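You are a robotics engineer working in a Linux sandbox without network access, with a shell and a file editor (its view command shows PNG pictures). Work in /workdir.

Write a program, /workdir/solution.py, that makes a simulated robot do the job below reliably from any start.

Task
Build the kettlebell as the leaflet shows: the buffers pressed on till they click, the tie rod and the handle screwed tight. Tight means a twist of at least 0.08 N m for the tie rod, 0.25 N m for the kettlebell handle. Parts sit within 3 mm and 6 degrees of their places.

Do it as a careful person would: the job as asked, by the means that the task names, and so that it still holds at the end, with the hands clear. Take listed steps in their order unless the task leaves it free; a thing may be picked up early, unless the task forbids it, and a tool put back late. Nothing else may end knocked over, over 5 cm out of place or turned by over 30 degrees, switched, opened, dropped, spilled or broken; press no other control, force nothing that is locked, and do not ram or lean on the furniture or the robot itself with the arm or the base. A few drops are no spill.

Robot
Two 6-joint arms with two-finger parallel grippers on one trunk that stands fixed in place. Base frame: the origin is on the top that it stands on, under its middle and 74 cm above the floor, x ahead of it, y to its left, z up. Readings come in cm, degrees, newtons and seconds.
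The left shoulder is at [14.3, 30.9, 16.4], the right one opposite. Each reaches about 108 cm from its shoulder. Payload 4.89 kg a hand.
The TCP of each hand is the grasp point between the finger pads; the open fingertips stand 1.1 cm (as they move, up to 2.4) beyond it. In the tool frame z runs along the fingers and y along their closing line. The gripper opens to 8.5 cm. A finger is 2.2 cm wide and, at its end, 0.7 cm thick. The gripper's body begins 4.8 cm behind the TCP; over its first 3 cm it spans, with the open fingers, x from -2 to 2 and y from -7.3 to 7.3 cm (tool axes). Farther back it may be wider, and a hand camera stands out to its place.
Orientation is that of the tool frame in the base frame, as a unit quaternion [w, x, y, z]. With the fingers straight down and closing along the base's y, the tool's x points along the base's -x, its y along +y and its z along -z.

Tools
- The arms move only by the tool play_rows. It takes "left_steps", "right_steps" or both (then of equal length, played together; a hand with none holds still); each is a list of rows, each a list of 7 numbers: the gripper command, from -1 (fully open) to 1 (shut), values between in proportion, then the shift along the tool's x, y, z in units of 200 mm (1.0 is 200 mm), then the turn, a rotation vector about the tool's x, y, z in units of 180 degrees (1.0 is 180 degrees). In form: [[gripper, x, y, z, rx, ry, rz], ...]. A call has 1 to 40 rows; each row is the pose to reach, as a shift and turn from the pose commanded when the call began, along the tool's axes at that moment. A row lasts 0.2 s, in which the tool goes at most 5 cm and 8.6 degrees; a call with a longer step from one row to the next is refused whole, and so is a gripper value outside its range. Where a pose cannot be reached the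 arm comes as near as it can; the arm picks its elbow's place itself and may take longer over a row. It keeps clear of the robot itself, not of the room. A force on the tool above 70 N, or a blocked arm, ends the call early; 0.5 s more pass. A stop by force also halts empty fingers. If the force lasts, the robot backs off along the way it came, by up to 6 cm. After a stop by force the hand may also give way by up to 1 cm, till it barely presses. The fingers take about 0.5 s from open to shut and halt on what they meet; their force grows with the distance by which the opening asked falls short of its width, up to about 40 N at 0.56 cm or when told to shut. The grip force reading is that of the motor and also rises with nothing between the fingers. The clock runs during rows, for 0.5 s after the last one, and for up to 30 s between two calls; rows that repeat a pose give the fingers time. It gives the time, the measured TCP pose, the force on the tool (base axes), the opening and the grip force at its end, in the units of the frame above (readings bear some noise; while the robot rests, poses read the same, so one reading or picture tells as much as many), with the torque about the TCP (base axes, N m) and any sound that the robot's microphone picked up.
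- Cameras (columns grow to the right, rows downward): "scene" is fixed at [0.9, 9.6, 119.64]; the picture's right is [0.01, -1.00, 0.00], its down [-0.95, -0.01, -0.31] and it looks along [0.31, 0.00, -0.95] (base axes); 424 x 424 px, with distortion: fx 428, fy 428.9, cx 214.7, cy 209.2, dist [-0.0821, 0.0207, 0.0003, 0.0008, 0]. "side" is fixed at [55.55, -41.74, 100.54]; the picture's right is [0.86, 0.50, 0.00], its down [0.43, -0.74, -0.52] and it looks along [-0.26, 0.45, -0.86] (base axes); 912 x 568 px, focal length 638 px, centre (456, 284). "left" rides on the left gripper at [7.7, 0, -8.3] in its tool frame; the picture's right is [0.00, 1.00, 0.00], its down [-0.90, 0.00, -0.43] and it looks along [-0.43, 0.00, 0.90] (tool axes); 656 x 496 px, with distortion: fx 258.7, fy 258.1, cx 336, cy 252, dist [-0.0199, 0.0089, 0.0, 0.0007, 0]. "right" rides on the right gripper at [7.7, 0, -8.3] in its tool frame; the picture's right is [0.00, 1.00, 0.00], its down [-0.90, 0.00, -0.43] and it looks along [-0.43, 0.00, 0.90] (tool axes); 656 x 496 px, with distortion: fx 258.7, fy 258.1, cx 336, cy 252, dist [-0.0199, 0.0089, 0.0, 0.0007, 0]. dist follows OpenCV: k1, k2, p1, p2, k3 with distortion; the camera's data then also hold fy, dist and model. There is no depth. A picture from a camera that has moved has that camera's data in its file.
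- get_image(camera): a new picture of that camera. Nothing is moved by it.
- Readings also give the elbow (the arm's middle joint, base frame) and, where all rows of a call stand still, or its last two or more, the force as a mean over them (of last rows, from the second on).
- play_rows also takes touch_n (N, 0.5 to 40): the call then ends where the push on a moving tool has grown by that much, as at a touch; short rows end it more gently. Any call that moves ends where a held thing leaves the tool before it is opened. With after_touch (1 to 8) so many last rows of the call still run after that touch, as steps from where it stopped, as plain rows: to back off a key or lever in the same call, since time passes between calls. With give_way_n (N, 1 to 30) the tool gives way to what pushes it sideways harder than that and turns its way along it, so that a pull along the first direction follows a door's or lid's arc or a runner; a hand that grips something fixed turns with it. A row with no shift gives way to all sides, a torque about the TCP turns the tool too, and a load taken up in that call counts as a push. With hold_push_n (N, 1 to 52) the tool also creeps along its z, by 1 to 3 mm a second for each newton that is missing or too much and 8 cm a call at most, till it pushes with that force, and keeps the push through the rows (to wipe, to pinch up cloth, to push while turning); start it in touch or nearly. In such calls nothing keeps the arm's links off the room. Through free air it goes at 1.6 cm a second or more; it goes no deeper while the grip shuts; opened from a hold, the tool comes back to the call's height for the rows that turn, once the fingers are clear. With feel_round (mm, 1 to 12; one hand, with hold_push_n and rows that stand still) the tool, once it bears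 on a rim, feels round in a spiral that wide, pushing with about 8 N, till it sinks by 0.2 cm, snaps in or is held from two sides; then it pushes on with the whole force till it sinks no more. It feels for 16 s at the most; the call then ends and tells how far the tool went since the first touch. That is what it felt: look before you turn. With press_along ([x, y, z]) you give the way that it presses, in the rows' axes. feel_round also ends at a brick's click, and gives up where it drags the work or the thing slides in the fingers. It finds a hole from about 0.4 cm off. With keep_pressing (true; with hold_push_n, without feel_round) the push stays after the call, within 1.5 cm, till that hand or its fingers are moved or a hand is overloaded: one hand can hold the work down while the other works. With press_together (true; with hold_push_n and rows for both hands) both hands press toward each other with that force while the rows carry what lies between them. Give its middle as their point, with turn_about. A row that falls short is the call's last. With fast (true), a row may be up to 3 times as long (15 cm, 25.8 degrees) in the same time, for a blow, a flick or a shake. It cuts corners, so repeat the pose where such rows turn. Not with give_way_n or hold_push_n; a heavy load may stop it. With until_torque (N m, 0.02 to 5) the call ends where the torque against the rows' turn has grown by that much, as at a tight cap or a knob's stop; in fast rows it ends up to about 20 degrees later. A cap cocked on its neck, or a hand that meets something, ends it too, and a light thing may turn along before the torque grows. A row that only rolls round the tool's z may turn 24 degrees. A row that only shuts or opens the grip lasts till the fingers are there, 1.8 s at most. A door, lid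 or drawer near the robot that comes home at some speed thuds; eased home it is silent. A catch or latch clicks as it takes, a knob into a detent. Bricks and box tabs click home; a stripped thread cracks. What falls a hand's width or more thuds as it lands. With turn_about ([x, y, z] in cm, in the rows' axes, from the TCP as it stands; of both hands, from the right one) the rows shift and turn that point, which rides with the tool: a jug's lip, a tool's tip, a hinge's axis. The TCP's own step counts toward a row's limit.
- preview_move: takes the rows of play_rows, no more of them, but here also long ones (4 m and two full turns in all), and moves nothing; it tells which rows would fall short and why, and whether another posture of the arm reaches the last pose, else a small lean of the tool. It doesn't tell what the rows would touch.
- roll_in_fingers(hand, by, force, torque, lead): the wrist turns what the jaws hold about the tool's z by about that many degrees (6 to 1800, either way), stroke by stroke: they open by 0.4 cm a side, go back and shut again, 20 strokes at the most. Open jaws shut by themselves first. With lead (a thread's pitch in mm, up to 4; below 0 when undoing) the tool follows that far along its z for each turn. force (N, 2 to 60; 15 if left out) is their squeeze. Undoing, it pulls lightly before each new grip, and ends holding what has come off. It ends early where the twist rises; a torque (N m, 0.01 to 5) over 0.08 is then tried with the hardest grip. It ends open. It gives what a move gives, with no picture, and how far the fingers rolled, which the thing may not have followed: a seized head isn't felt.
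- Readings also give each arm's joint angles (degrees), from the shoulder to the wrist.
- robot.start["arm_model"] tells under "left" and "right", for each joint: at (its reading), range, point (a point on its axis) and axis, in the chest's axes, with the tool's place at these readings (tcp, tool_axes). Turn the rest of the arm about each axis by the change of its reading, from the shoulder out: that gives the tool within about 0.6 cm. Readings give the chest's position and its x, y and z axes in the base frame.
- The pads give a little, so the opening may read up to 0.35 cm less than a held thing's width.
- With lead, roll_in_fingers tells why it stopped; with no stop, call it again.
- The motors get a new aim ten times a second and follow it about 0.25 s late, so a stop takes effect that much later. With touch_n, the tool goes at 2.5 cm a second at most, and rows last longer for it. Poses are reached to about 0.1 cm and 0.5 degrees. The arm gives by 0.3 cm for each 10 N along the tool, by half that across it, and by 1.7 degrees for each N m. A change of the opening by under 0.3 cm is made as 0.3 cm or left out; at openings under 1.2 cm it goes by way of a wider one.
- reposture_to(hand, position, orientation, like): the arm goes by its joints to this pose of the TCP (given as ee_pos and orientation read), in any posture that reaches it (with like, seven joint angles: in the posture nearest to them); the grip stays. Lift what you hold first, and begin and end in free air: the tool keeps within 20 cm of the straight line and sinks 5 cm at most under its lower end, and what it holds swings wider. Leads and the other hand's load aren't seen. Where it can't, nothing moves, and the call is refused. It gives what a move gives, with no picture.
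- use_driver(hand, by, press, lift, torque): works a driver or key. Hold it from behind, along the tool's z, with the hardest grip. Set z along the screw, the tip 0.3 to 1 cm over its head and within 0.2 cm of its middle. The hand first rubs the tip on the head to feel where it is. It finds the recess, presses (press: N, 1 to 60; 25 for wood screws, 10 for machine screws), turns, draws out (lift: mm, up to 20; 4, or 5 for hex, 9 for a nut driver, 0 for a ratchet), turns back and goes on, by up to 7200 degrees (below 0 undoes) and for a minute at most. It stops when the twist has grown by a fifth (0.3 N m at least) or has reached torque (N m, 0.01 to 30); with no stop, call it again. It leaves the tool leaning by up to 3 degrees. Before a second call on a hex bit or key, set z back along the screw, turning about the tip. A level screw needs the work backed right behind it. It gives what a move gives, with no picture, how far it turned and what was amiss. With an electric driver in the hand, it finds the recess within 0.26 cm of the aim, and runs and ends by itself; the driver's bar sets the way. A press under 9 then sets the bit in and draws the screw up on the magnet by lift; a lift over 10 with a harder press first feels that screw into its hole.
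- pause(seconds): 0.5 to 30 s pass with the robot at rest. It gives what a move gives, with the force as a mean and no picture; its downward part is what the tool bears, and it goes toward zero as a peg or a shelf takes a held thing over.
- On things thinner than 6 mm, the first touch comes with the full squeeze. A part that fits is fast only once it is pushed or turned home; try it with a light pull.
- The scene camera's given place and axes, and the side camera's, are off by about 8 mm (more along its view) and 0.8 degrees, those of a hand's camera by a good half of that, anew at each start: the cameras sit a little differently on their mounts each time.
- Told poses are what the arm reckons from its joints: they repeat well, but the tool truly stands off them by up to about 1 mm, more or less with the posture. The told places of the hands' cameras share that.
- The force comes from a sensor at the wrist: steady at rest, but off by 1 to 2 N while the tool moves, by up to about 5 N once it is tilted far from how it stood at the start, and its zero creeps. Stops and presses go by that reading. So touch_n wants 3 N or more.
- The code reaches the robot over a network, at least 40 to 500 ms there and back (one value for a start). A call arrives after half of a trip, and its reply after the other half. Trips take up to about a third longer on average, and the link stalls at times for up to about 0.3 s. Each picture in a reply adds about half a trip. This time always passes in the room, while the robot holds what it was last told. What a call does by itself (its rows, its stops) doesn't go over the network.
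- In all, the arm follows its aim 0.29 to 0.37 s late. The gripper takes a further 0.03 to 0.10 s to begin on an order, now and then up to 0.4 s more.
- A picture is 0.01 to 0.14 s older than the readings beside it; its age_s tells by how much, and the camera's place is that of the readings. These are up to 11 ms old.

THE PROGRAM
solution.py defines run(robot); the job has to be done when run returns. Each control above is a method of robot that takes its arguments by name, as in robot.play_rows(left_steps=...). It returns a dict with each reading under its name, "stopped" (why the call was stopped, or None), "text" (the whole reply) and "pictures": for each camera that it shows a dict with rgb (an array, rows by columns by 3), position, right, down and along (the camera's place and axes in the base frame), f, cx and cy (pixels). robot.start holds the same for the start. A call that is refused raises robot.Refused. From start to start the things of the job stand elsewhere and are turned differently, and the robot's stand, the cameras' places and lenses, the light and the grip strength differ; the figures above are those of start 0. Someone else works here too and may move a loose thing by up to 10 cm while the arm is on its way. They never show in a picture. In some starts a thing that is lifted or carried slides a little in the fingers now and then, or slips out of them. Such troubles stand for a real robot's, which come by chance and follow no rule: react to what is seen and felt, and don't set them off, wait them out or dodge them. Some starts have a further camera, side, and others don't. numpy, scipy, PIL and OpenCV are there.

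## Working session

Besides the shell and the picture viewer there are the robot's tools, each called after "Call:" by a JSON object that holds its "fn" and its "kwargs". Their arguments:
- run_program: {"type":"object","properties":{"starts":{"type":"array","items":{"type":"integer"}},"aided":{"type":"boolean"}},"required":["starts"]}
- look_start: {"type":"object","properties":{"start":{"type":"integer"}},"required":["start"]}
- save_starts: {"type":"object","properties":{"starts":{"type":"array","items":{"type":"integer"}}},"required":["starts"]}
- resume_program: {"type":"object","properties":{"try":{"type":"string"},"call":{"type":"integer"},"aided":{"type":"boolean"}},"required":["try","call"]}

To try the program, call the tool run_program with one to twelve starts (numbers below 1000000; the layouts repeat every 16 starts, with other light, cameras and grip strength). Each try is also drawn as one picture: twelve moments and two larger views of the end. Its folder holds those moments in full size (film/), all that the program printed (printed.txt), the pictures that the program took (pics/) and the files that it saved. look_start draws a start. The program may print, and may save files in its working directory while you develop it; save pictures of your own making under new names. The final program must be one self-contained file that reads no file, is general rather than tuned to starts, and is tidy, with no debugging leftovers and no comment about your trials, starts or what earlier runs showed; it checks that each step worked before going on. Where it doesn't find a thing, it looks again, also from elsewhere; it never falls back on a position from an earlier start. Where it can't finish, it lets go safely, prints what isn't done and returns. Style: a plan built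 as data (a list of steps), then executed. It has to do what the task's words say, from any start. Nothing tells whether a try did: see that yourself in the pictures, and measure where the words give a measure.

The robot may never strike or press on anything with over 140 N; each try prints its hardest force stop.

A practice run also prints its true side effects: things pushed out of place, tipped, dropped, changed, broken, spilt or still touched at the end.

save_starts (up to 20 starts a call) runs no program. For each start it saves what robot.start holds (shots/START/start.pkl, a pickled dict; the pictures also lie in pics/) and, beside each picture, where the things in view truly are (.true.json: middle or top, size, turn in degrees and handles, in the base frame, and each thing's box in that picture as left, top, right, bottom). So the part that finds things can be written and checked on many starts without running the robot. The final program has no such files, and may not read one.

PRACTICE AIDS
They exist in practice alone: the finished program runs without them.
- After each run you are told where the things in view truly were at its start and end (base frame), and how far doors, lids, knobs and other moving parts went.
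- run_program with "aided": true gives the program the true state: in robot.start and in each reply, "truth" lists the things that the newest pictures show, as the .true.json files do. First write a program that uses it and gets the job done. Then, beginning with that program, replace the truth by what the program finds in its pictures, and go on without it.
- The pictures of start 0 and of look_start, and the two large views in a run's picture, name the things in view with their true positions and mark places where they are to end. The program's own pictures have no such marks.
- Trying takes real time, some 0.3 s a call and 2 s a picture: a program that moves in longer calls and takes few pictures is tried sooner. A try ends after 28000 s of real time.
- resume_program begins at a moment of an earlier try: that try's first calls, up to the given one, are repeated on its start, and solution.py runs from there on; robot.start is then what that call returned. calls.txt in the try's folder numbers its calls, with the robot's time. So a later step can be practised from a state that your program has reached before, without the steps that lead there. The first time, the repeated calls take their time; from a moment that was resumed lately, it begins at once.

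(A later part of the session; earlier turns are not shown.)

```bash
cd /workdir && ls runs | tail -12; cat dev/ends.py; cat mk.sh
```

```text
050_start113
050_start114
050_start115
050_start116
050_start117
050_start120
051_start113
051_start118
051_start119
051_start121
051_start122
051_start123
import sys,cv2,numpy as np
out,*runs=sys.argv[1:];rows=[]
for r in runs:
    im=cv2.imread(f'/workdir/runs/{r}/film.png')[600:]
    im=np.ascontiguousarray(im[:,im.max(axis=(0,2))>0])
    im=cv2.resize(im,(900,380));cv2.putText(im,r,(5,372),0,0.7,(255,255,255),2);rows.append(im)
rows+=[rows[0]*0]*(len(rows)%2)
cv2.imwrite(out,np.vstack([np.hstack(rows[i:i+2]) for i in range(0,len(rows),2)]))
#!/bin/bash
cd /workdir
cat src/p1.py src/p2.py src/p3.py src/p4.py "$@" > solution.py
python3 -c "import ast;ast.parse(open('solution.py').read())"
```

```bash
cd /workdir && python3 dev/ends.py dev/ends_051.png 051_start113 051_start118 051_start119 051_start121 051_start122 051_start123; cp solution.py dev/solution_clean_v6.py
```

```text
(no output)
```

View /workdir/dev/ends_051.png

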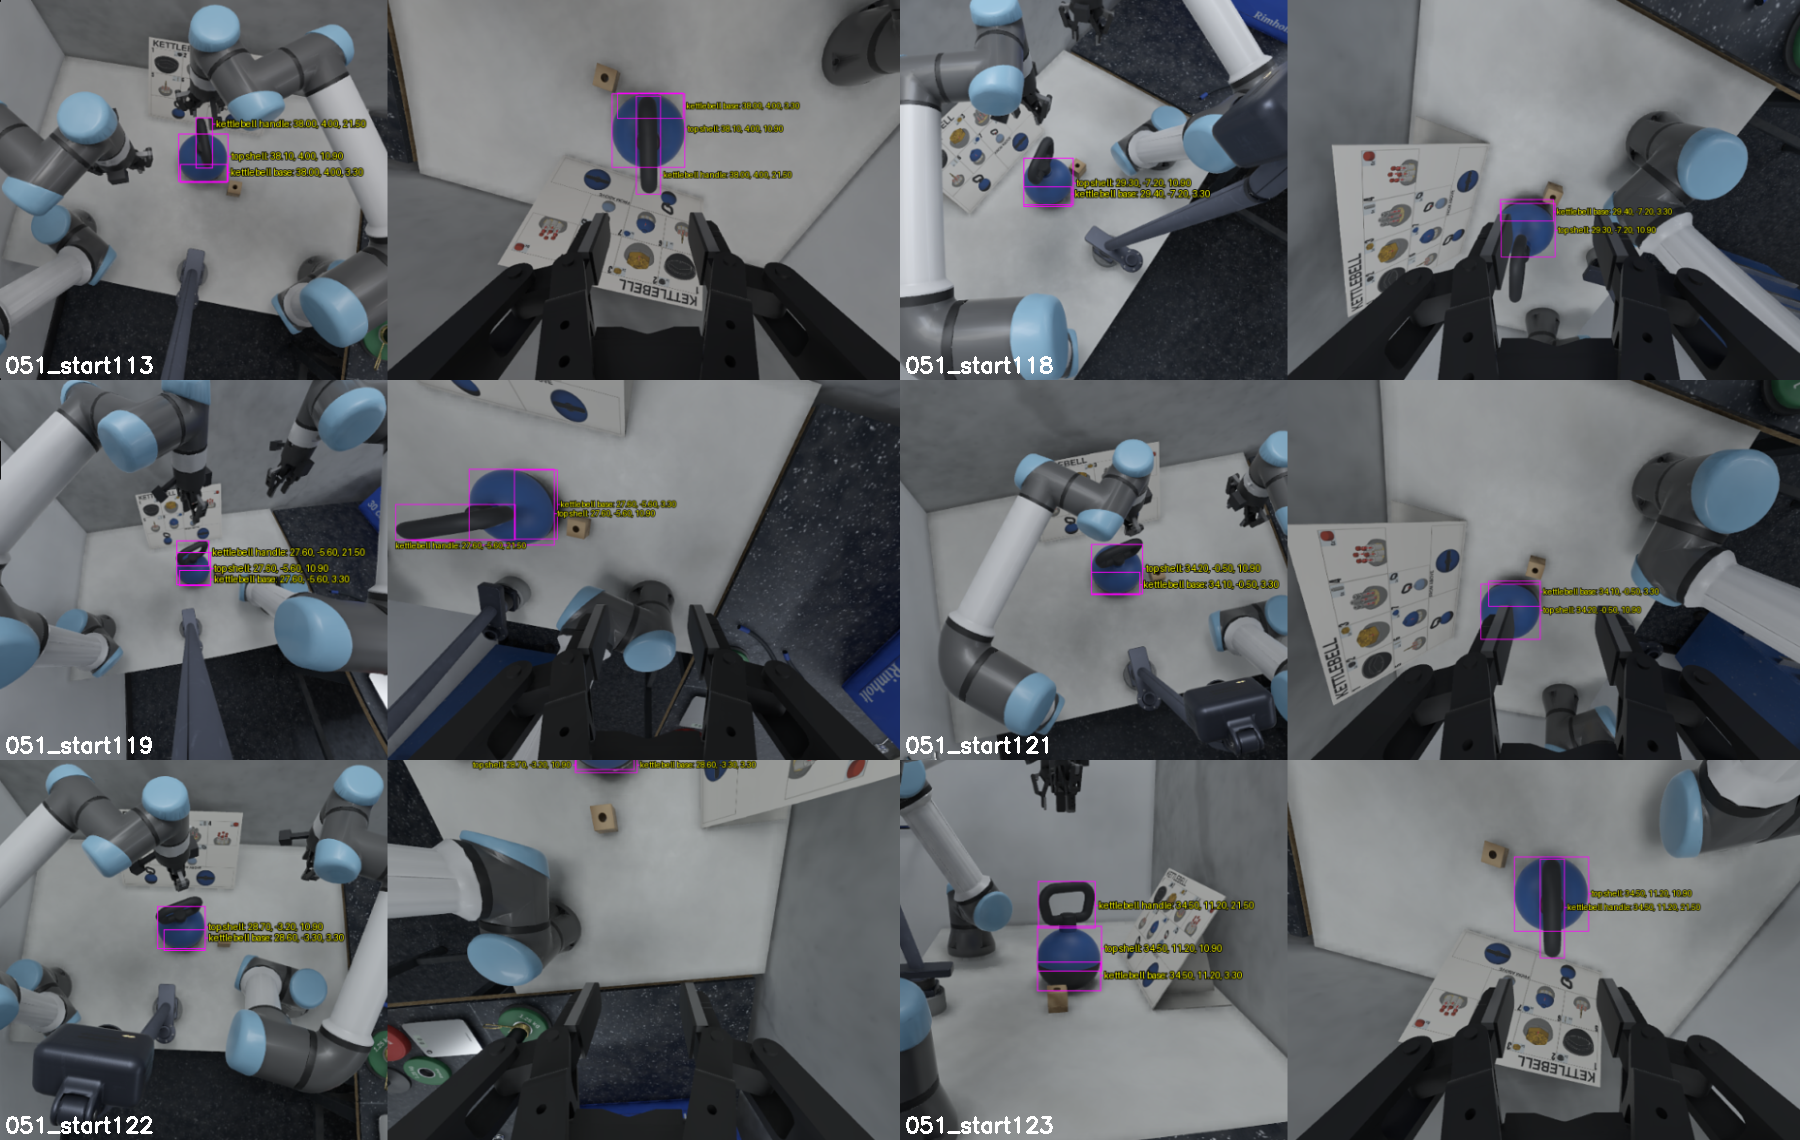

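```bash
cd /workdir && cat src/p4.py | sed -n 1,520p
```

```text
# ---------------------------------------------------------------- the job

@dataclass(frozen=True)
class Manner:
    """How a kind of part is handled; heights are those of the fingertips on the upright part."""
    count: int
    tip: float       # the height at which it is held
    width: float     # between the fingers
    play: float      # they open by this much more to take it,
    release: float   # and by this much more to leave it in the assembly
    seat: float      # the height of its foot in the assembly
    entry: float     # from this far over its seat on, it may touch
    hover: float     # it is held this far over its seat, and this far aside, to look at the seat
    aside: float
    across: tuple = ()   # the heights at which it is taken across when it lies
    faces: tuple = ()    # the heights of pairs of faces by which it can be taken when it lies


MANNERS = {
    SHELL: Manner(1, 8.7, 4.39, 2.0, 1.6, 5.9, 3.6, 13.8, 9),
    CARRIER: Manner(1, 3.3, 2.6, 2.4, 1.4, 2.4, 2.2, 9.0, 8),
    HANDLE: Manner(1, 8.2, 2.55, 2.2, 2.4, 15.75, 1.5, 4.0, 0, faces=((-0.05, 3.0), (8.47, 11.03))),
    ROD: Manner(1, 11.0, 1.47, 2.5, 1.0, 2.1, 6.0, 13.0, 8, across=(10.5, 7.5, 4.5)),
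    BUFFER: Manner(6, 0.27, 2.3, 2.2, 1.1, 9.3, 0.7, 5.5, 0, across=(0.7,), faces=((0, 1.14),)),
    WEIGHT: Manner(6, 5.4, 3.38, 2.2, 0.6, 2.4, 8.0, 10.6, 2, across=(4.8, 5.9, 1.0), faces=((0, 7.42),)),
}
TOPS = {CARRIER: joined(TUBE_TOP, *(moved(HOLE, seat) for seat in SEATS)), WEIGHT: WEIGHT_TOP,
        BUFFER: BUFFER_TOP, ROD: joined(ROD_TIP, barrel(0.75, 9, 12.3, 8)), SHELL: SHELL.outline}
TABLE = np.array([[-6, -60], [62, 68]])
CARRY_HEIGHT, BAR_OPENING = 11.0, 5.0
BLOCK = beads(*(((x, y, 1), (x, y, 4.2), 1.1) for x in (-1.3, 0, 1.3) for y in (-1.3, 0, 1.3)))
BUFFER_PUSH, ROD_TWIST, HANDLE_TWIST = 52, 0.14, 0.42
PITCH, LEAST_TURN = 0.15, 600
NEAR_BY = np.vstack([0 * Z, heading(np.array([0, 120, 240, 60, 180, 300])),
                     1.9 * heading(np.array([30, 150, 270, 90, 210, 330]))])
ATTEMPTS = 24

SURVEY = {"right": ((36, -8, 0), (36, -38, 0), (28, -22, 90), (18, -14, 0), (15, -4, -90), (18, 16, 60),
                    (28, 22, 120)),
          "left": ((36, 40, 0), (34, 38, 70), (32, 24, -90), (22, -4, 20), (32, 32, 140))}
SECOND_LOOKS = ((34, -14), (16, 36), (42, 46), (14, -28), (10, 12), (44, -42), (44, 14))
GAUGING = ((120, 4, 21), (60, 6, 30), (0, 3, 21), (-60, 9, 24), (-100, 4, 21), (-30, -4, 28))


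def lowest_corner(R, width):
    """The height of the fingertips' lowest corner over the TCP."""
    return min((R @ [x, 0, fingertip(width)])[2] for x in (-1.1, 1.1))


def pinch(width, yaw, tilt=0):
    """A tool pose whose pads are on the z axis and reach down to the origin."""
    R = downward(0 * Z, yaw, tilt).R
    pad = R @ [-0.5 * np.clip(tilt / 30, -1, 1), 0, fingertip(width) - 0.7]
    return Pose((-pad[0], -pad[1], -lowest_corner(R, width)), R)


def top_grip(kind, yaw, tilt=0):
    """The tool's pose on an upright part, in the part's frame."""
    return pinch(MANNERS[kind].width, yaw, tilt).raised(MANNERS[kind].tip)


@dataclass
class Grip:
    """The tool's pose in a loose part's frame; the straighter it is, the lower its rank."""
    thing: Thing
    pose: Pose
    width: float
    rank: int

    @property
    def tool(self):
        return self.thing.pose @ self.pose

    def opening(self, snug):
        return min(self.width + MANNERS[self.thing.kind].play / (1 + snug), FULL_OPENING)


def grips_on(thing):
    kind, axis, tilts = thing.kind, thing.pose.R[:, 2], range(-45, 46, 15)
    manner = MANNERS[kind]
    if abs(axis[2]) > 0.7:
        footing = Pose() if axis[2] > 0 else kind.flip
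        yaws = range(0, 360, 180 if kind is HANDLE else 15)
        poses = (footing @ top_grip(kind, yaw, tilt) for yaw in yaws for tilt in tilts)
        return [Grip(thing, pose, manner.width, round(180 - pose.lean)) for pose in poses]
    side, grips = unit(np.cross(Z, axis)), []
    holds = [(z, manner.width, 0) for z in manner.across]
    holds += [(np.mean(faces), np.ptp(faces), 90) for faces in manner.faces]
    for (z, width, yaw), half, tilt in itertools.product(holds, (0, 180), tilts):
        frame = Pose(thing.pose @ (z * Z), np.transpose([axis, side, np.cross(axis, side)]))
        reach = min(1.4, frame.p[2] - 0.3)
        pose = thing.pose.inverse() @ frame @ pinch(width, yaw + half, tilt).raised(-reach)
        rank = 150 + 10 * z + abs(tilt) if yaw else 180 - pose.lean + 100 * (z != manner.across[0])
        grips.append(Grip(thing, pose, width, round(rank)))
    return grips


def ready(thing):
    """Whether a held part can go on to the assembly as it is held."""
    tool = thing.pose.inverse()
    if thing.kind is HANDLE:
        return tool.lean > 150 or tool.p[2] < 5
    if thing.kind is ROD:
        return tool.lean > 115 and tool.p[2] > 10
    return tool.lean > 172


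def approach(pose, rise=CARRY_HEIGHT):
    """Tool poses on the way along its own axis, from this much higher to the pose."""
    way = unit(pose.R[:, 2] - Z * max(0, pose.R[2, 2] + 0.7) * 2)
    return [pose.shifted(share * way * rise / way[2]) for share in (1, 0.6, 0.3, 0)]


def gaze(point, yaw, tilt, roll, distance):
    """A tool pose from which the camera has a point in the clear part of its picture."""
    R = downward(point, yaw, tilt).R @ about(2, roll)
    return Pose(point - R @ [7.7 - 0.14 * distance, 0, distance - 8.3], R)


class Job:
    def __init__(self, robot):
        self.robot, self.arms = robot, Arms(robot)
        self.mover = Mover(self.arms, self.obstacles)
        self.mounts, self.gauged = {}, set()
        self.slants = itertools.cycle((0, 15, -15))   # each survey looks from other sides than the last
        self.base = self.block = None
        self.loose, self.held, self.built = [], {}, []
        self.phantoms = []   # places where things were not as they had seemed
        self.misses = []     # tool poses at which a grip failed
        self.drops = []      # places where a part left the fingers
        self.balked = None   # the hand that could not get to the next seat
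        self.bumped = None   # the held part that touched too early when it was to be put down
        self.caution = 0.08  # how much surer than other finds a weight has to be that lies far from these
        self.screwed = {ROD: 0, HANDLE: 0}   # how far they have been turned

    # ------------------------------------------------------------ what is known

    def count(self, kind):
        return sum(part.kind is kind for part in self.built)

    def filled(self, kind, seat):
        return any(part.kind is kind and length((part.pose.p - seat)[:2]) < 1 for part in self.built)

    def over_base(self, thing):
        return length((thing.middle - self.base.p)[:2]) < BASE.radius

    def missing(self, kind):
        known = (*self.loose, *self.held.values(), *self.built)
        return MANNERS[kind].count - sum(thing.kind is kind for thing in known)

    def lost(self):
        return [kind for kind in MANNERS if self.missing(kind)]

    def obstacles(self, ignore=()):
        groups = [thing.balls for thing in self.loose if thing not in ignore]
        if self.base and BASE not in ignore:
            groups.append(placed(np.vstack([BASE.body, *(part.balls for part in self.built)]), self.base))
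        if self.block and ROD not in ignore:
            groups.append(placed(BLOCK, self.block))
        return np.vstack([NO_BALLS, *groups])

    def assembly(self):
        """The base with what has been built into it, as a kind of its own."""
        if self.count(SHELL):
            lift = MANNERS[SHELL].seat * Z
            return replace(SHELL, core=SHELL.core + lift, outline=moved(SHELL.outline, lift))
        if not self.count(CARRIER):
            return BASE
        tops = [moved(top, seat + MANNERS[kind].seat * Z) for seat in SEATS
                for kind, top in [(BUFFER, BUFFER_TOP) if self.filled(BUFFER, seat) else
                                  (WEIGHT, WEIGHT_TOP) if self.filled(WEIGHT, seat) else (CARRIER, HOLE)]]
        return replace(BASE, rests=((Pose(), 360),), core=girdle(7.3, 6, 0, 8)[:, :3],
                       outline=joined(BOWL, moved(TUBE_TOP, MANNERS[CARRIER].seat * Z), *tops))

    def on_assembly(self, view):
        """A view without what the assembly's own weights, the held part and loose parts hide."""
        weights = [placed(part.balls[:-1], self.base) for part in self.built if part.kind is WEIGHT]
        load = placed(self.mover.load[view.hand], view.tools[view.hand])
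        return view.behind(np.vstack([load, self.obstacles([BASE]), *weights]))

    def hold(self, hand, thing):
        self.held[hand], self.mover.load[hand] = thing, thing.balls

    def unhold(self, hand):
        self.mover.load[hand] = NO_BALLS
        return self.held.pop(hand)

    def tool_for(self, hand, pose):
        """The tool's pose that gives the held part this pose."""
        return pose @ self.held[hand].pose.inverse()

    def height(self, hand, seat):
        """How far the held part stands over its seat."""
        return (self.arms.pose(hand) @ self.held[hand].pose).p[2] - seat.p[2]

    # ------------------------------------------------------------ looking

    def look(self, hand):
        arms, picture = self.arms, self.robot.get_image(camera=hand)["pictures"][hand]
        tools = {each: arms.pose(each) for each in HANDS}
        axes = Rotation.from_matrix(np.transpose([picture[axis] for axis in ("right", "down", "along")]))
        self.mounts.setdefault(hand, tools[hand].inverse() @ Pose(picture["position"], axes.as_matrix()))
        robot = [self.mover.balls(each, arms.joints(each), max(arms.opening(each), 0.1))[0] for each in HANDS]
        return View(picture, hand, tools, self.mounts).behind(np.vstack([MAST, *robot]))

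    def looks(self, hand, poses):
        """Pictures from those of the poses that the hand can get to."""
        return [self.look(hand) for pose in poses if self.mover.enter([Way(hand, [pose], 0, None)])]

    def looks_at(self, point, height=28):
        """Pictures of a place from up to three sides."""
        views = []
        for side in (-120, 0, 120):
            way = self.mover.enter(
                self.mover.way(hand, [downward((*(point[:2] + shift * heading(yaw)[:2]), height), yaw)],
                               cost=abs(shift) / 3)
                for hand in HANDS if hand not in self.held
                for yaw in range(side - 40, side + 41, 20) for shift in (2, -8, -16))
            if way:
                views.append(self.look(way.hand))
        return views

    def find_base(self, views, low, high):
        found = search(views, self.assembly(), low, high, 3)
        self.base, _ = max([(self.base, 0.3), *found], key=lambda each: each[1])

    def gauge(self, hand, views):
        """Finds the base in a camera's pictures, and from closer ones how that camera truly sits."""
        mount, side = self.mounts.get(hand), 1 if hand == "right" else -1
        places = [pose for pose, _ in search(views, BASE, *TABLE, 4)] + [self.base] * bool(self.base)
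        fits = [calibrated(views, mount, pose) for pose in places if views]
        bases = leading(((support(counts), pose) for _, pose, counts in fits if support(counts) > 0.5), 1)
        if not bases:
            raise Setback("the base was not seen")
        self.base = bases[0]
        views = self.looks(hand, [downward(self.base.p + ahead * heading(side * yaw) + z * Z, side * yaw)
                                  for yaw, ahead, z in GAUGING])
        mount, base, counts = calibrated(views, mount, self.base)
        if len(views) < 4 or np.any(counts[:, 1] <= 0.65 * counts[:, 0]):
            raise Setback(f"the {hand} camera could not be gauged")
        self.mounts[hand], self.base = mount, base
        self.gauged.add(hand)

    def has_room(self, thing):
        """Whether a thing that was seen can truly be there; behind the robot's columns none counts."""
        cores, aloft, room = thing.balls[None] * [1, 1, 1, 0], thing.middle[2] > 4, self.mover.room
        parts = self.obstacles([BASE, ROD] if thing.kind is ROD else [BASE])
        assembly = self.obstacles([ROD, *self.loose]) * [1, 1, 1, 0.5 if aloft else 1]
        if thing.kind is SHELL and thing.pose.lean < 25 and thing.pose.p[2] > 5:
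            assembly = NO_BALLS   # it is hollow, and may perch there
        robot = np.vstack([balls + [-behind, 0, 0, 0.8 * thing.balls[:, 3].min()]
                           for balls in self.mover.fixed.values() for behind in (0, 6)])
        return (ball_gaps(cores, np.vstack([parts, assembly, robot]))[0] > 0 and room.gaps(cores).min() > 0
                and room.on_bench(thing.middle) and (aloft or not self.over_base(thing)))

    def accept(self, views, kind, found, least):
        """Takes the surest of these finds for the missing parts of a kind."""
        def needs_block(pose):
            return kind is ROD and pose.lean < 10 and pose.p[2] < 1

        def doubt(pose):
            middle = pose @ kind.middle
            failures = sum(length(middle - place) < 1.5 for place in self.phantoms)
            off_block = needs_block(pose) and pose.gap(self.block or pose)[0] > 1.5
            stray = all(length((middle - place)[:2]) > 15 for place in self.drops)
            rolled_far = stray and kind.shines(pose) and middle[2] < 2
            return 0.1 * failures + 0.2 * off_block + self.caution * rolled_far

        scored = [(sure - doubt(pose), pose) for pose, sure in found]
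        for pose in leading((each for each in scored if each[0] > least), None):
            if self.missing(kind) and self.has_room(Thing(kind, pose)):
                self.loose.append(Thing(kind, pose))
                ends_swapped(views, self.loose[-1])
                if needs_block(pose):
                    self.block = pose

    def scan(self, views, low=TABLE[0], high=TABLE[1], rests=slice(None)):
        """Finds missing parts on the table, between two corners."""
        for kind in self.lost():
            clear = [view.behind(self.obstacles([ROD])) for view in views]
            self.accept(clear, kind, search(clear, kind, low, high, 2 * self.missing(kind) + 3, rests), 0.41)

    def claim_seats(self, views):
        """Counts a missing part as built in where it has fallen right into its seat."""
        kind = next((kind for kind in TOPS if self.count(kind) < MANNERS[kind].count), BUFFER)
        for place in () if kind is BUFFER else SEATS if kind is WEIGHT else [0 * Z]:
            seat = Pose(place + MANNERS[kind].seat * Z)
            if self.missing(kind) and not self.filled(kind, place):
                if fit(views, TOPS[kind], self.base @ seat, (0.1, 0.1, 0, 0, 0, 0), (2, 1.5))[1] > 0.5:
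                    self.built.append(Thing(kind, seat))

    def scan_aloft(self, views, low, high):
        """Finds missing parts that have fallen on the assembly or on other things."""
        clear = [view.behind(self.obstacles([ROD]) * [1, 1, 1, 0.8]) for view in views]
        self.claim_seats(views)
        for pitches, kind in itertools.product(((0,), (90, 60, 30)), self.lost()):
            if self.missing(kind):
                self.accept(clear, kind, search_aloft(clear, kind, low, high, pitches, self.has_room), 0.57)

    def survey(self):
        """Looks over the whole table, from more and more places while parts are missing."""
        views, slant, self.loose, self.mover.floor = [], next(self.slants), [], Mover.HIGH_FLOOR
        for hand in ("right", "left"):
            if hand not in self.held:
                self.arms.jaws(hand, FULL_OPENING)
                views += self.looks(hand, [downward((x + slant / 5, y, 36), yaw + slant)
                                           for x, y, yaw in SURVEY[hand]])
            if hand not in self.gauged:
                self.gauge(hand, [view for view in views if view.hand == hand])
            corner = bench_corner(views)
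            if corner is not None:
                self.mover.room = Room(corner, 0)
        self.find_base(views, self.base.p[:2] - 13, self.base.p[:2] + 13)
        self.scan(views, rests=slice(1))
        self.scan(views, rests=slice(1, None))
        for point in map(np.array, SECOND_LOOKS):
            if self.lost():
                self.scan(self.looks_at(point), point - 16, point + 16)
        if self.lost():
            self.caution = max(0, self.caution - 0.04)
        self.mover.floor = CARRY_HEIGHT - 1

    def look_round(self, point):
        """Looks anew round a place where something is amiss, and then everywhere if need be."""
        low, high = point[:2] - 14, point[:2] + 14
        views = self.looks_at(point)
        if length((point - self.base.p)[:2]) < 10:
            self.find_base(views, low, high)
        self.loose = [thing for thing in self.loose if np.abs(thing.middle - point)[:2].max() > 13]
        self.scan(views, low, high)
        self.scan(views, low - 12, high + 12)
        if self.lost():
            self.scan_aloft(self.looks_at(self.base.p), self.base.p[:2] - 10, self.base.p[:2] + 10)
        if self.lost():
            self.survey()
            self.scan_aloft(views, low, high)

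    def measure(self, view, thing, thorough):
        """Measures a loose part near where it was last seen; returns whether it is there."""
        turns = thing.kind is CARRIER or abs(thing.pose.R[2, 2]) < 0.7
        pose, sure = settle([view], thing.kind, thing.pose, (1, 1, 0, 0, 0, 8 * turns), thorough)
        if sure > 0.35:
            thing.pose = pose
        return sure > 0.35

    def refind(self, hand, grip):
        """Looks at a part from where the hand waits to take it."""
        thing, expected = grip.thing, grip.thing.middle
        view = self.look(hand).behind(self.obstacles([thing]))
        if not self.measure(view, thing, thorough=True):
            self.phantoms.append(expected)
            self.misses.append(grip.tool)
            raise Setback(f"the {thing.kind.name} is not where it was", expected)
        if ends_swapped([view], thing):
            raise Setback(f"the {thing.kind.name} is the other way round")
        if length(thing.middle - expected) > 0.8:
            if self.mover.whim:   # it may only seem so from here
                self.misses.append(grip.tool)
            raise Setback(f"the {thing.kind.name} has moved a little")

    def inspect(self, hand, grip):
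        """Looks at a part between the open fingers."""
        thing = grip.thing
        view = self.look(hand).behind(self.obstacles([thing]))
        seen = self.measure(view, thing, thorough=False)
        if seen and thing.kind is WEIGHT and thing.pose.lean < 10 and grip.rank < 10:
            if top_is_smooth(view, thing.pose):
                thing.pose = thing.pose @ WEIGHT.flip
                raise Setback("the weight stands on its pin")
        if ends_swapped([view], thing):
            raise Setback(f"the {thing.kind.name} is the other way round")

    def refind_base(self, view):
        turns = not self.count(SHELL)
        pose, sure = fit([view], self.assembly().outline, self.base, (0.3, 0.3, 0, 0, 0, 2 * turns))
        if sure < 0.35:
            raise Setback("the base is not where it was", self.base.p)
        self.base = pose

    def measure_grip(self, hand, views, offset=0 * Z):
        """Measures how a part sits in the fingers; it can slide between the pads and pivot there."""
        thing, pads = self.held[hand], Pose(1.5 * Z)
        views = [view.bare() if thing.kind is ROD else view for view in views]  # it lies between the knuckles
        spin = 2 * (thing.kind in (CARRIER, HANDLE))
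        near = (0.15, 0.05, 0.15, 0.5, 1.5, spin), (4, 3, 2, 1.5)
        far = (0.6, 0.05, 0.6, 0.5, 6, spin), (20, 14, 9, 6, 4, 3, 2, 1.5)

        def measured(slide, freedom, handicap):
            def grip(x):
                return nudged(pads.raised(slide), x) @ pads.inverse() @ thing.pose

            def trace(view, x):
                return view.trace(thing.kind.outline, view.tools[hand].shifted(offset) @ grip(x))

            x, counts = adjust(views, trace, *freedom)
            return support(counts) - handicap, grip(x)

        slid = 0
        if thing.kind is ROD and self.arms.opening(hand) < 1.2:   # it hangs by its thread
            slid = max(0, 15 - (thing.pose.inverse() @ pads).p[2])
        sure, pose = max((measured(slid, near, 0), measured(slid, far, 0.1), measured(slid + 0.8, far, 0.1),
                          *(measured(slid + slide, near, 0.05) for slide in (0.4, 0.8, 1.2))),
                         key=lambda each: each[0])
        middle = self.arms.pose(hand) @ pose @ thing.kind.middle
        if sure < 0.28 or thing.kind is BUFFER and not views[0].shows(red, middle):
            raise Setback(f"the {thing.kind.name} is not seen at the fingertips")
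        self.hold(hand, Thing(thing.kind, pose))

    # ------------------------------------------------------------ taking and putting down

    def ways_to_take(self, things, snug, ignore=()):
        """The ways to grip one of these parts, in groups from the straightest on."""
        def way(hand, grip):
            if not any(np.less(grip.tool.gap(miss), (1.5, 25)).all() for miss in self.misses):
                return self.mover.way(hand, approach(grip.tool), grip.opening(snug), [grip.thing, *ignore],
                                      cost=10 * (hand == self.balked), purpose=grip, snug=snug)

        grips = sorted((grip for thing in things for grip in grips_on(thing)), key=lambda grip: grip.rank)
        for _, group in itertools.groupby(grips, key=lambda grip: grip.rank):
            yield itertools.starmap(way, itertools.product(HANDS, group))

    def in_the_way(self, things):
        """The loose parts without which one of these could be taken."""
        for thing in things:
            others = [other for other in self.loose if other is not thing and other.kind is not ROD]
            for other in sorted(others, key=lambda other: ball_gaps(other.balls[None], thing.balls)[0])[:3]:
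                if any(map(any, self.ways_to_take([thing], True, [other]))):
                    yield other

    def pick(self, things):
        """Takes one of these parts; returns the hand, or None where none can be got at."""
        for snug in (False, True):
            for ways in map(best_of, self.ways_to_take(things, snug)):
                way = self.mover.enter(ways)
                if way:
                    self.take(way.hand, way.purpose, snug)
                    return way.hand
                self.misses += [way.purpose.tool for way in ways]
        return None

    def take(self, hand, grip, snug):
        arms, thing = self.arms, grip.thing
        arms.jaws(hand, grip.opening(snug))
        self.refind(hand, grip)
        above, *_, at = approach(grip.tool)
        arms.move(hand, above)
        if arms.line(hand, at, step=2, touch_n=5):
            self.misses.append(at)
            arms.line(hand, above)
            raise Setback(f"the fingers met something at the {thing.kind.name}", thing.middle)
        self.inspect(hand, grip)
        arms.jaws(hand, 0)
        if abs(arms.opening(hand) - grip.width) > 0.55:
            self.misses.append(at)
            arms.jaws(hand, grip.opening(snug))
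            arms.line(hand, above, step=2.5)
            raise Setback(f"the fingers missed the {thing.kind.name}", thing.middle)
        pose, held_at = arms.pose(hand).inverse() @ thing.pose, grip.pose.p * Z
        self.loose.remove(thing)
        self.hold(hand, Thing(thing.kind, pose.shifted((grip.pose.inverse() @ held_at - pose @ held_at) * Y)))
        arms.move(hand, above, step=0.5 if self.over_base(thing) else 2.5)

    def ways_to_shove(self, thing):
        """The ways for shut fingers to push a part on the table to where it has more room."""
        others, balls = self.obstacles([thing]), thing.balls
        for ahead in heading(np.arange(0, 360, 15)):
            room = ball_gaps(np.array([balls + [*far * ahead, 0] for far in (0, 2, 4, 6)]), others)
            if room.min() < min(room[0], 0) - 0.3 or length((thing.middle + 6 * ahead - self.base.p)[:2]) < 9:
                continue
            behind = np.max((thing.middle - balls[:, :3]) @ ahead + balls[:, 3]) + 1.3
            place = (thing.middle - behind * ahead) * [1, 1, 0] + 0.3 * Z
            for yaw, tilt, far in itertools.product(range(0, 360, 30), range(-45, 46, 15), (3.5, 6.5)):
                start = pinch(0, bearing(ahead) + yaw, tilt).shifted(place)
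                end = start.shifted(far * ahead)
                poses = [*approach(start), start.toward(end, 0.5), *approach(end)[::-1]]
                for hand in HANDS:
                    yield self.mover.way(hand, poses, 0.1, [thing], purpose=thing, snug=True,
                                         cost=abs(tilt) / 30 - far - min(room[-1], 3))

    def shove(self, things):
        """Pushes one of these hemmed-in parts out into the open, if that can be done."""
        way = next(filter(None, (self.mover.enter(self.ways_to_shove(thing)) for thing in things)), None)
        if way:
            arms, hand = self.arms, way.hand
            arms.jaws(hand, 0)
            if not arms.line(hand, way.poses[3], step=2, touch_n=5):
                arms.line(hand, way.poses[5], step=0.5, touch_n=15, free=False)
            arms.move(hand, approach(arms.aim[hand])[0], step=2.5)
            arms.jaws(hand, FULL_OPENING)
            self.look_round(way.purpose.middle)
        return way

    def free_spots(self, kind, near, wanted):
        """Some places on the table with room for a part, each with a cost. The best are roomy, near and
        in the middle of the table; a part that was in the way of wanted ones goes well away."""
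        spots = table_grid((14, -54), (48, 52), 4).reshape(-1, 3)
        size = {WEIGHT: 4.5, ROD: 8}.get(kind, kind.radius)
        room = ball_gaps(np.c_[spots + 3 * Z, np.full(len(spots), size)][:, None], self.obstacles())
        cost = length((spots - near)[:, :2]) / 15 - room.clip(max=5)
        cost += (24 - spots[:, 0]).clip(0) + (np.abs(spots[:, 1]) - 35).clip(0) / 3
        for place in (*self.phantoms, *(thing.middle for thing in wanted), *[near] * bool(wanted)):
            cost += (12 + size - length((spots - place)[:, :2])).clip(0)
        chosen = []
        for k in np.argsort(cost):
            apart = all(length(spots[k] - spot) > 7 for spot, _ in chosen)
            if room[k] > 0 and apart and self.mover.room.on_bench(spots[k] - size):
                chosen.append((spots[k], cost[k]))
        return chosen[:10]

    def awkwardness(self, thing):
        """Up to 2 for a part that could not be taken straight where it is."""
        for k, ways in zip(range(2), self.ways_to_take([thing], False)):
            if any(way and self.mover.can_clear(way) for way in ways):
                return k
        return 2

    def ways_to_put(self, hand, rest, opening, wanted):
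        """The ways to bring the held part to this rest on the table, or the tie rod into its block."""
```

Call:
{"fn": "run_program", "kwargs": {"starts": [124,125,126,127,128,129]}}

```text
start 124: the program ran to its end; ended at 1221 s after 544 calls; force stops 0; side effects: none; picture: runs/052_start124/film.png
truly, at the start (base frame, cm): kettlebell base middle [41.0, -5.6, 3.3], turned -90.0 degrees; weight carrier middle [48.6, 31.1, 2.8], turned -175.0 degrees; steel weight middle [19.1, 36.2, 3.8], turned -160.0 degrees; steel weight middle [26.7, 44.4, 3.8], turned 172.0 degrees; steel weight middle [24.8, 18.4, 3.8], turned -21.0 degrees; steel weight middle [34.1, 33.0, 3.8], turned 57.0 degrees; steel weight middle [24.3, 11.0, 3.8], turned -54.0 degrees; steel weight middle [27.8, -1.4, 3.8], turned 108.0 degrees; top shell middle [41.5, -30.0, 5.0], turned -90.0 degrees; rubber buffer middle [25.1, -9.6, 0.6], turned 7.0 degrees; rubber buffer middle [25.0, -24.3, 0.6], turned -103.0 degrees; rubber buffer middle [25.7, 3.9, 0.6], turned -100.0 degrees; rubber buffer middle [31.1, 8.0, 0.6], turned 10.0 degrees; rubber buffer middle [40.7, -46.1, 0.6], turned -161.0 degrees; rubber buffer middle [17.6, -3.3, 0.6], turned -109.0 degrees; tie rod middle [30.5, -18.5, 8.2], turned -90.0 degrees
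truly, at the end (base frame, cm): kettlebell base middle [41.3, -5.3, 3.3], turned -98.0 degrees; weight carrier middle [41.3, -5.3, 5.2], turned 142.0 degrees; steel weight middle [44.5, -7.8, 6.2], turned 178.0 degrees; steel weight middle [40.7, -9.3, 6.2], turned 63.0 degrees; steel weight middle [38.0, -2.7, 6.2], turned 33.0 degrees; steel weight middle [37.4, -6.8, 6.2], turned -7.0 degrees; steel weight middle [41.9, -1.2, 6.2], turned -121.0 degrees; steel weight middle [45.1, -3.7, 6.2], turned 41.0 degrees; top shell middle [41.3, -5.2, 10.9], turned -98.0 degrees; rubber buffer middle [38.0, -2.7, 9.9], turned 0.0 degrees; rubber buffer middle [44.5, -7.8, 9.9], turned -134.0 degrees; rubber buffer middle [45.1, -3.7, 9.9], turned -60.0 degrees; rubber buffer middle [41.9, -1.2, 9.9], turned 35.0 degrees; rubber buffer middle [40.7, -9.3, 9.9], turned -46.0 degrees; rubber buffer middle [37.4, -6.8, 9.9], turned -43.0 degrees; tie rod middle [41.3, -5.3, 9.2], turned -82.0 degrees
The kettlebell is built.

start 125: the program ran to its end; ended at 1375 s after 548 calls; force stops 0; side effects: none; picture: runs/052_start125/film.png
truly, at the start (base frame, cm): kettlebell base middle [31.1, 3.6, 3.3], turned 89.0 degrees; weight carrier middle [40.0, 21.1, 2.8], turned 86.0 degrees; steel weight middle [42.9, 32.6, 3.8], turned 114.0 degrees; steel weight middle [52.6, 44.7, 3.8], turned -104.0 degrees; steel weight middle [35.4, 39.2, 3.8], turned -33.0 degrees; steel weight middle [28.0, 17.7, 3.8], turned -145.0 degrees; steel weight middle [25.9, 39.0, 3.8], turned 96.0 degrees; steel weight middle [16.3, 16.7, 3.8], turned 134.0 degrees; top shell middle [41.5, -25.0, 5.0], turned -90.0 degrees; rubber buffer middle [29.2, 31.5,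 0.6], turned -7.0 degrees; rubber buffer middle [17.4, 6.6, 0.6], turned -90.0 degrees; rubber buffer middle [6.4, -16.3, 0.6], turned -156.0 degrees; rubber buffer middle [23.2, -8.2, 0.6], turned -101.0 degrees; rubber buffer middle [22.8, -15.0, 0.6], turned -25.0 degrees; rubber buffer middle [44.3, 1.7, 0.6], turned -155.0 degrees; tie rod middle [30.5, -13.5, 8.2], turned -90.0 degrees
truly, at the end (base frame, cm): kettlebell base middle [31.1, 3.6, 3.3], turned 88.0 degrees; weight carrier middle [31.1, 3.6, 5.2], turned 89.0 degrees; steel weight middle [31.2, 7.7, 6.2], turned -7.0 degrees; steel weight middle [34.6, 1.5, 6.2], turned -177.0 degrees; steel weight middle [27.6, 5.7, 6.2], turned -154.0 degrees; steel weight middle [34.7, 5.5, 6.2], turned -84.0 degrees; steel weight middle [30.9, -0.5, 6.2], turned 95.0 degrees; steel weight middle [27.5, 1.6, 6.2], turned 73.0 degrees; top shell middle [31.1, 3.6, 10.9], turned -31.0 degrees; rubber buffer middle [34.7, 5.5, 9.9], turned -71.0 degrees; rubber buffer middle [31.2, 7.7, 9.9], turned -46.0 degrees; rubber buffer middle [34.6, 1.5, 9.9], turned 46.0 degrees; rubber buffer middle [27.6, 5.7, 9.9], turned -56.0 degrees; rubber buffer middle [27.5, 1.6, 9.9], turned 35.0 degrees; rubber buffer middle [30.9, -0.5, 9.9], turned 173.0 degrees; tie rod middle [31.1, 3.6, 9.2], turned -76.0 degrees
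The kettlebell is built.

start 126: the program ran to its end; ended at 1238 s after 578 calls; force stops 0; side effects: none; picture: runs/052_start126/film.png
truly, at the start (base frame, cm): kettlebell base middle [37.3, -3.2, 3.3], turned 177.0 degrees; weight carrier middle [34.0, 16.7, 2.8], turned 12.0 degrees; steel weight middle [36.7, 42.9, 3.8], turned 151.0 degrees; steel weight middle [34.9, 33.4, 3.8], turned 157.0 degrees; steel weight middle [26.5, 31.5, 3.8], turned 10.0 degrees; steel weight middle [48.1, 22.5, 3.8], turned 171.0 degrees; steel weight middle [9.1, 9.8, 3.8], turned -2.0 degrees; steel weight middle [22.5, -18.3, 3.8], turned -130.0 degrees; top shell middle [41.5, -30.0, 5.0], turned -90.0 degrees; rubber buffer middle [17.7, 8.8, 0.6], turned -87.0 degrees; rubber buffer middle [36.7, -15.0, 0.6], turned 108.0 degrees; rubber buffer middle [15.2, 2.8, 0.6], turned -123.0 degrees; rubber buffer middle [27.9, -38.7, 0.6], turned -111.0 degrees; rubber buffer middle [13.3, -11.1, 0.6], turned 119.0 degrees; rubber buffer middle [34.6, -42.3, 0.6], turned -34.0 degrees; tie rod middle [30.5, -18.5, 8.2], turned -90.0 degrees
truly, at the end (base frame, cm): kettlebell base middle [37.0, -2.8, 3.3], turned 156.0 degrees; weight carrier middle [37.1, -2.8, 5.2], turned -24.0 degrees; steel weight middle [37.5, -7.0, 6.2], turned 116.0 degrees; steel weight middle [33.4, -1.2, 6.2], turned -168.0 degrees; steel weight middle [40.4, -0.4, 6.2], turned -112.0 degrees; steel weight middle [40.8, -4.5, 6.2], turned -152.0 degrees; steel weight middle [33.8, -5.3, 6.2], turned -146.0 degrees; steel weight middle [36.7, 1.2, 6.2], turned -168.0 degrees; top shell middle [37.0, -2.8, 10.9], turned -23.0 degrees; rubber buffer middle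 [40.8, -4.5, 9.9], turned -99.0 degrees; rubber buffer middle [33.8, -5.3, 9.9], turned 160.0 degrees; rubber buffer middle [37.5, -7.0, 9.9], turned 112.0 degrees; rubber buffer middle [33.4, -1.2, 9.9], turned -43.0 degrees; rubber buffer middle [40.4, -0.4, 9.9], turned 175.0 degrees; rubber buffer middle [36.7, 1.2, 9.9], turned -59.0 degrees; tie rod middle [37.0, -2.8, 9.2], turned -87.0 degrees
Trying again: the tie rod does not go into its seat
The kettlebell is built.

start 127: the program ran to its end; ended at 1333 s after 647 calls; force stops 0; side effects: none; picture: runs/052_start127/film.png
truly, at the start (base frame, cm): kettlebell base middle [35.3, 10.7, 3.3], turned -90.0 degrees; weight carrier middle [40.2, 29.4, 2.8], turned -65.0 degrees; steel weight middle [37.2, 52.2, 3.8], turned -65.0 degrees; steel weight middle [15.4, 30.6, 3.8], turned 79.0 degrees; steel weight middle [29.4, 60.2, 3.8], turned -169.0 degrees; steel weight middle [44.1, 58.8, 3.8], turned 51.0 degrees; steel weight middle [48.7, 43.0, 3.8], turned -50.0 degrees; steel weight middle [28.6, 23.3, 3.8], turned 119.0 degrees; top shell middle [43.6, -24.4, 5.0], turned 122.0 degrees; rubber buffer middle [21.9, 40.1, 0.6], turned -145.0 degrees; rubber buffer middle [37.1, -5.6, 0.6], turned 81.0 degrees; rubber buffer middle [45.4, -2.3, 0.6], turned -164.0 degrees; rubber buffer middle [25.8, -1.3, 0.6], turned -145.0 degrees; rubber buffer middle [23.5, 5.0, 0.6], turned -17.0 degrees; rubber buffer middle [13.0, 8.7, 0.6], turned 37.0 degrees; tie rod middle [30.5, -3.5, 8.2], turned -90.0 degrees
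truly, at the end (base frame, cm): kettlebell base middle [35.3, 10.8, 3.3], turned -91.0 degrees; weight carrier middle [35.4, 10.8, 5.2], turned -90.0 degrees; steel weight middle [31.8, 12.8, 6.2], turned 175.0 degrees; steel weight middle [35.4, 6.6, 6.2], turned 138.0 degrees; steel weight middle [38.9, 8.7, 6.2], turned -6.0 degrees; steel weight middle [31.8, 8.7, 6.2], turned -85.0 degrees; steel weight middle [38.9, 12.8, 6.2], turned -136.0 degrees; steel weight middle [35.4, 14.8, 6.2], turned -167.0 degrees; top shell middle [35.3, 10.8, 10.9], turned -134.0 degrees; rubber buffer middle [35.4, 6.6, 9.9], turned -85.0 degrees; rubber buffer middle [31.8, 8.7, 9.9], turned 81.0 degrees; rubber buffer middle [38.9, 12.8, 9.9], turned 153.0 degrees; rubber buffer middle [38.9, 8.7, 9.9], turned -43.0 degrees; rubber buffer middle [35.4, 14.8, 9.9], turned -67.0 degrees; rubber buffer middle [31.8, 12.8, 9.9], turned 111.0 degrees; tie rod middle [35.3, 10.8, 9.2], turned -83.0 degrees
Trying again: the part slipped out of the fingers
Trying again: the part slipped out of the fingers
The kettlebell is built.

start 128: the program ran to its end; ended at 1499 s after 627 calls; force stops 0; side effects: none; picture: runs/052_start128/film.png
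truly, at the start (base frame, cm): kettlebell base middle [28.9, 9.8, 3.3], turned 11.0 degrees; weight carrier middle [35.7, 37.5, 2.8], turned -114.0 degrees; steel weight middle [9.7, 13.5, 3.8], turned -171.0 degrees; steel weight middle [7.4, 28.4, 3.8], turned -151.0 degrees; steel weight middle [21.2, 46.7, 3.8], turned -27.0 degrees; steel weight middle [33.4, 49.7, 3.8], turned 128.0 degrees; steel weight middle [25.1, 24.8, 3.8], turned -177.0 degrees; steel weight middle [38.6, 56.5, 3.8], turned -100.0 degrees; top shell middle [36.4, -18.4, 5.0], turned -88.0 degrees; rubber buffer middle [43.0, 17.4, 0.6], turned 137.0 degrees; rubber buffer middle [19.0, -8.2, 0.6], turned -120.0 degrees; rubber buffer middle [37.5, -4.5, 0.6], turned 34.0 degrees; rubber buffer middle [12.5, -2.8, 0.6], turned 15.0 degrees; rubber buffer middle [13.8, 4.4, 0.6], turned -145.0 degrees; rubber buffer middle [44.9, 6.4, 0.6], turned -37.0 degrees; tie rod middle [30.5, -3.5, 8.2], turned -90.0 degrees
truly, at the end (base frame, cm): kettlebell base middle [28.9, 9.8, 3.3], turned 11.0 degrees; weight carrier middle [28.9, 9.8, 5.2], turned -108.0 degrees; steel weight middle [32.9, 10.6, 6.2], turned -69.0 degrees; steel weight middle [27.6, 6.0, 6.2], turned 0.0 degrees; steel weight middle [24.9, 9.0, 6.2], turned 54.0 degrees; steel weight middle [30.2, 13.7, 6.2], turned 60.0 degrees; steel weight middle [26.2, 12.9, 6.2], turned 122.0 degrees; top shell middle [28.9, 9.9, 10.9], turned -106.0 degrees; rubber buffer middle [32.9, 10.6, 9.9], turned -162.0 degrees; rubber buffer middle [24.9, 9.0, 9.9], turned -67.0 degrees; rubber buffer middle [26.2, 12.9, 9.9], turned 121.0 degrees; rubber buffer middle [31.6, 6.8, 9.9], turned 116.0 degrees; rubber buffer middle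 [27.6, 6.0, 9.9], turned 106.0 degrees; rubber buffer middle [30.2, 13.7, 9.9], turned -71.0 degrees; tie rod middle [28.9, 9.8, 9.2], turned -88.0 degrees; kettlebell handle middle [28.9, 9.8, 21.5], turned -24.0 degrees
Trying again: the fingers missed the buffer
Trying again: the tie rod does not go into its seat
The kettlebell is built.

start 129: the program ran to its end; ended at 1411 s after 611 calls; force stops 0; side effects: none; picture: runs/052_start129/film.png
truly, at the start (base frame, cm): kettlebell base middle [38.0, 4.0, 3.3], turned -75.0 degrees; weight carrier middle [39.3, 22.7, 2.8], turned -84.0 degrees; steel weight middle [38.4, 56.4, 3.8], turned 38.0 degrees; steel weight middle [49.5, 40.4, 3.8], turned -144.0 degrees; steel weight middle [26.7, 20.4, 3.8], turned 114.0 degrees; steel weight middle [43.7, 47.8, 3.8], turned -131.0 degrees; steel weight middle [31.0, 47.0, 3.8], turned 157.0 degrees; steel weight middle [12.2, 8.9, 3.8], turned 105.0 degrees; top shell middle [38.5, -22.7, 5.0], turned -119.0 degrees; rubber buffer middle [28.2, 34.7, 0.6], turned 148.0 degrees; rubber buffer middle [10.2, 18.0, 0.6], turned -119.0 degrees; rubber buffer middle [18.9, 8.0, 0.6], turned -132.0 degrees; rubber buffer middle [18.5, -3.2, 0.6], turned 151.0 degrees; rubber buffer middle [5.4, -17.8, 0.6], turned -116.0 degrees; rubber buffer middle [22.6, -31.9, 0.6], turned 157.0 degrees; tie rod middle [30.5, -8.5, 8.2], turned -90.0 degrees
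truly, at the end (base frame, cm): kettlebell base middle [38.0, 4.0, 3.3], turned -75.0 degrees; weight carrier middle [37.9, 4.0, 5.2], turned -74.0 degrees; steel weight middle [39.1, 0.1, 6.2], turned -33.0 degrees; steel weight middle [40.8, 6.9, 6.2], turned 101.0 degrees; steel weight middle [36.9, 7.9, 6.2], turned 131.0 degrees; steel weight middle [34.0, 5.0, 6.2], turned 94.0 degrees; steel weight middle [35.1, 1.0, 6.2], turned 115.0 degrees; steel weight middle [42.0, 3.0, 6.2], turned -148.0 degrees; top shell middle [38.0, 4.0, 10.9], turned -133.0 degrees; rubber buffer middle [39.1, 0.1, 9.9], turned 166.0 degrees; rubber buffer middle [35.1, 1.0, 9.9], turned 120.0 degrees; rubber buffer middle [36.9, 7.9, 9.9], turned -41.0 degrees; rubber buffer middle [40.8, 6.9, 9.9], turned -117.0 degrees; rubber buffer middle [42.0, 3.0, 9.9], turned -57.0 degrees; rubber buffer middle [34.0, 5.0, 9.9], turned 112.0 degrees; tie rod middle [38.0, 4.0, 9.2], turned -31.0 degrees
Trying again: the fingers missed the carrier
Trying again: the part slipped out of the fingers
The kettlebell is built.
```

```bash
cd /workdir && python3 dev/ends.py dev/ends_052.png 052_start124 052_start125 052_start126 052_start127 052_start128 052_start129; ls runs/052_start128; tail -15 runs/052_start126/calls.txt | cut -c1-250
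```

```text
calls.txt
film
film.png
pics
printed.txt
solution.py
564 1215.2 s play_rows
565 1217.4 s play_rows
566 1218.9 s play_rows
567 1218.9 s get_image
568 1222.1 s play_rows
569 1225.4 s play_rows
570 1225.5 s preview_move
571 1229.2 s play_rows
572 1230.5 s play_rows
573 1231.4 s play_rows
574 1232.5 s play_rows
575 1233.6 s play_rows
576 1234.9 s play_rows
577 1236.4 s play_rows
578 1237.9 s play_rows
```

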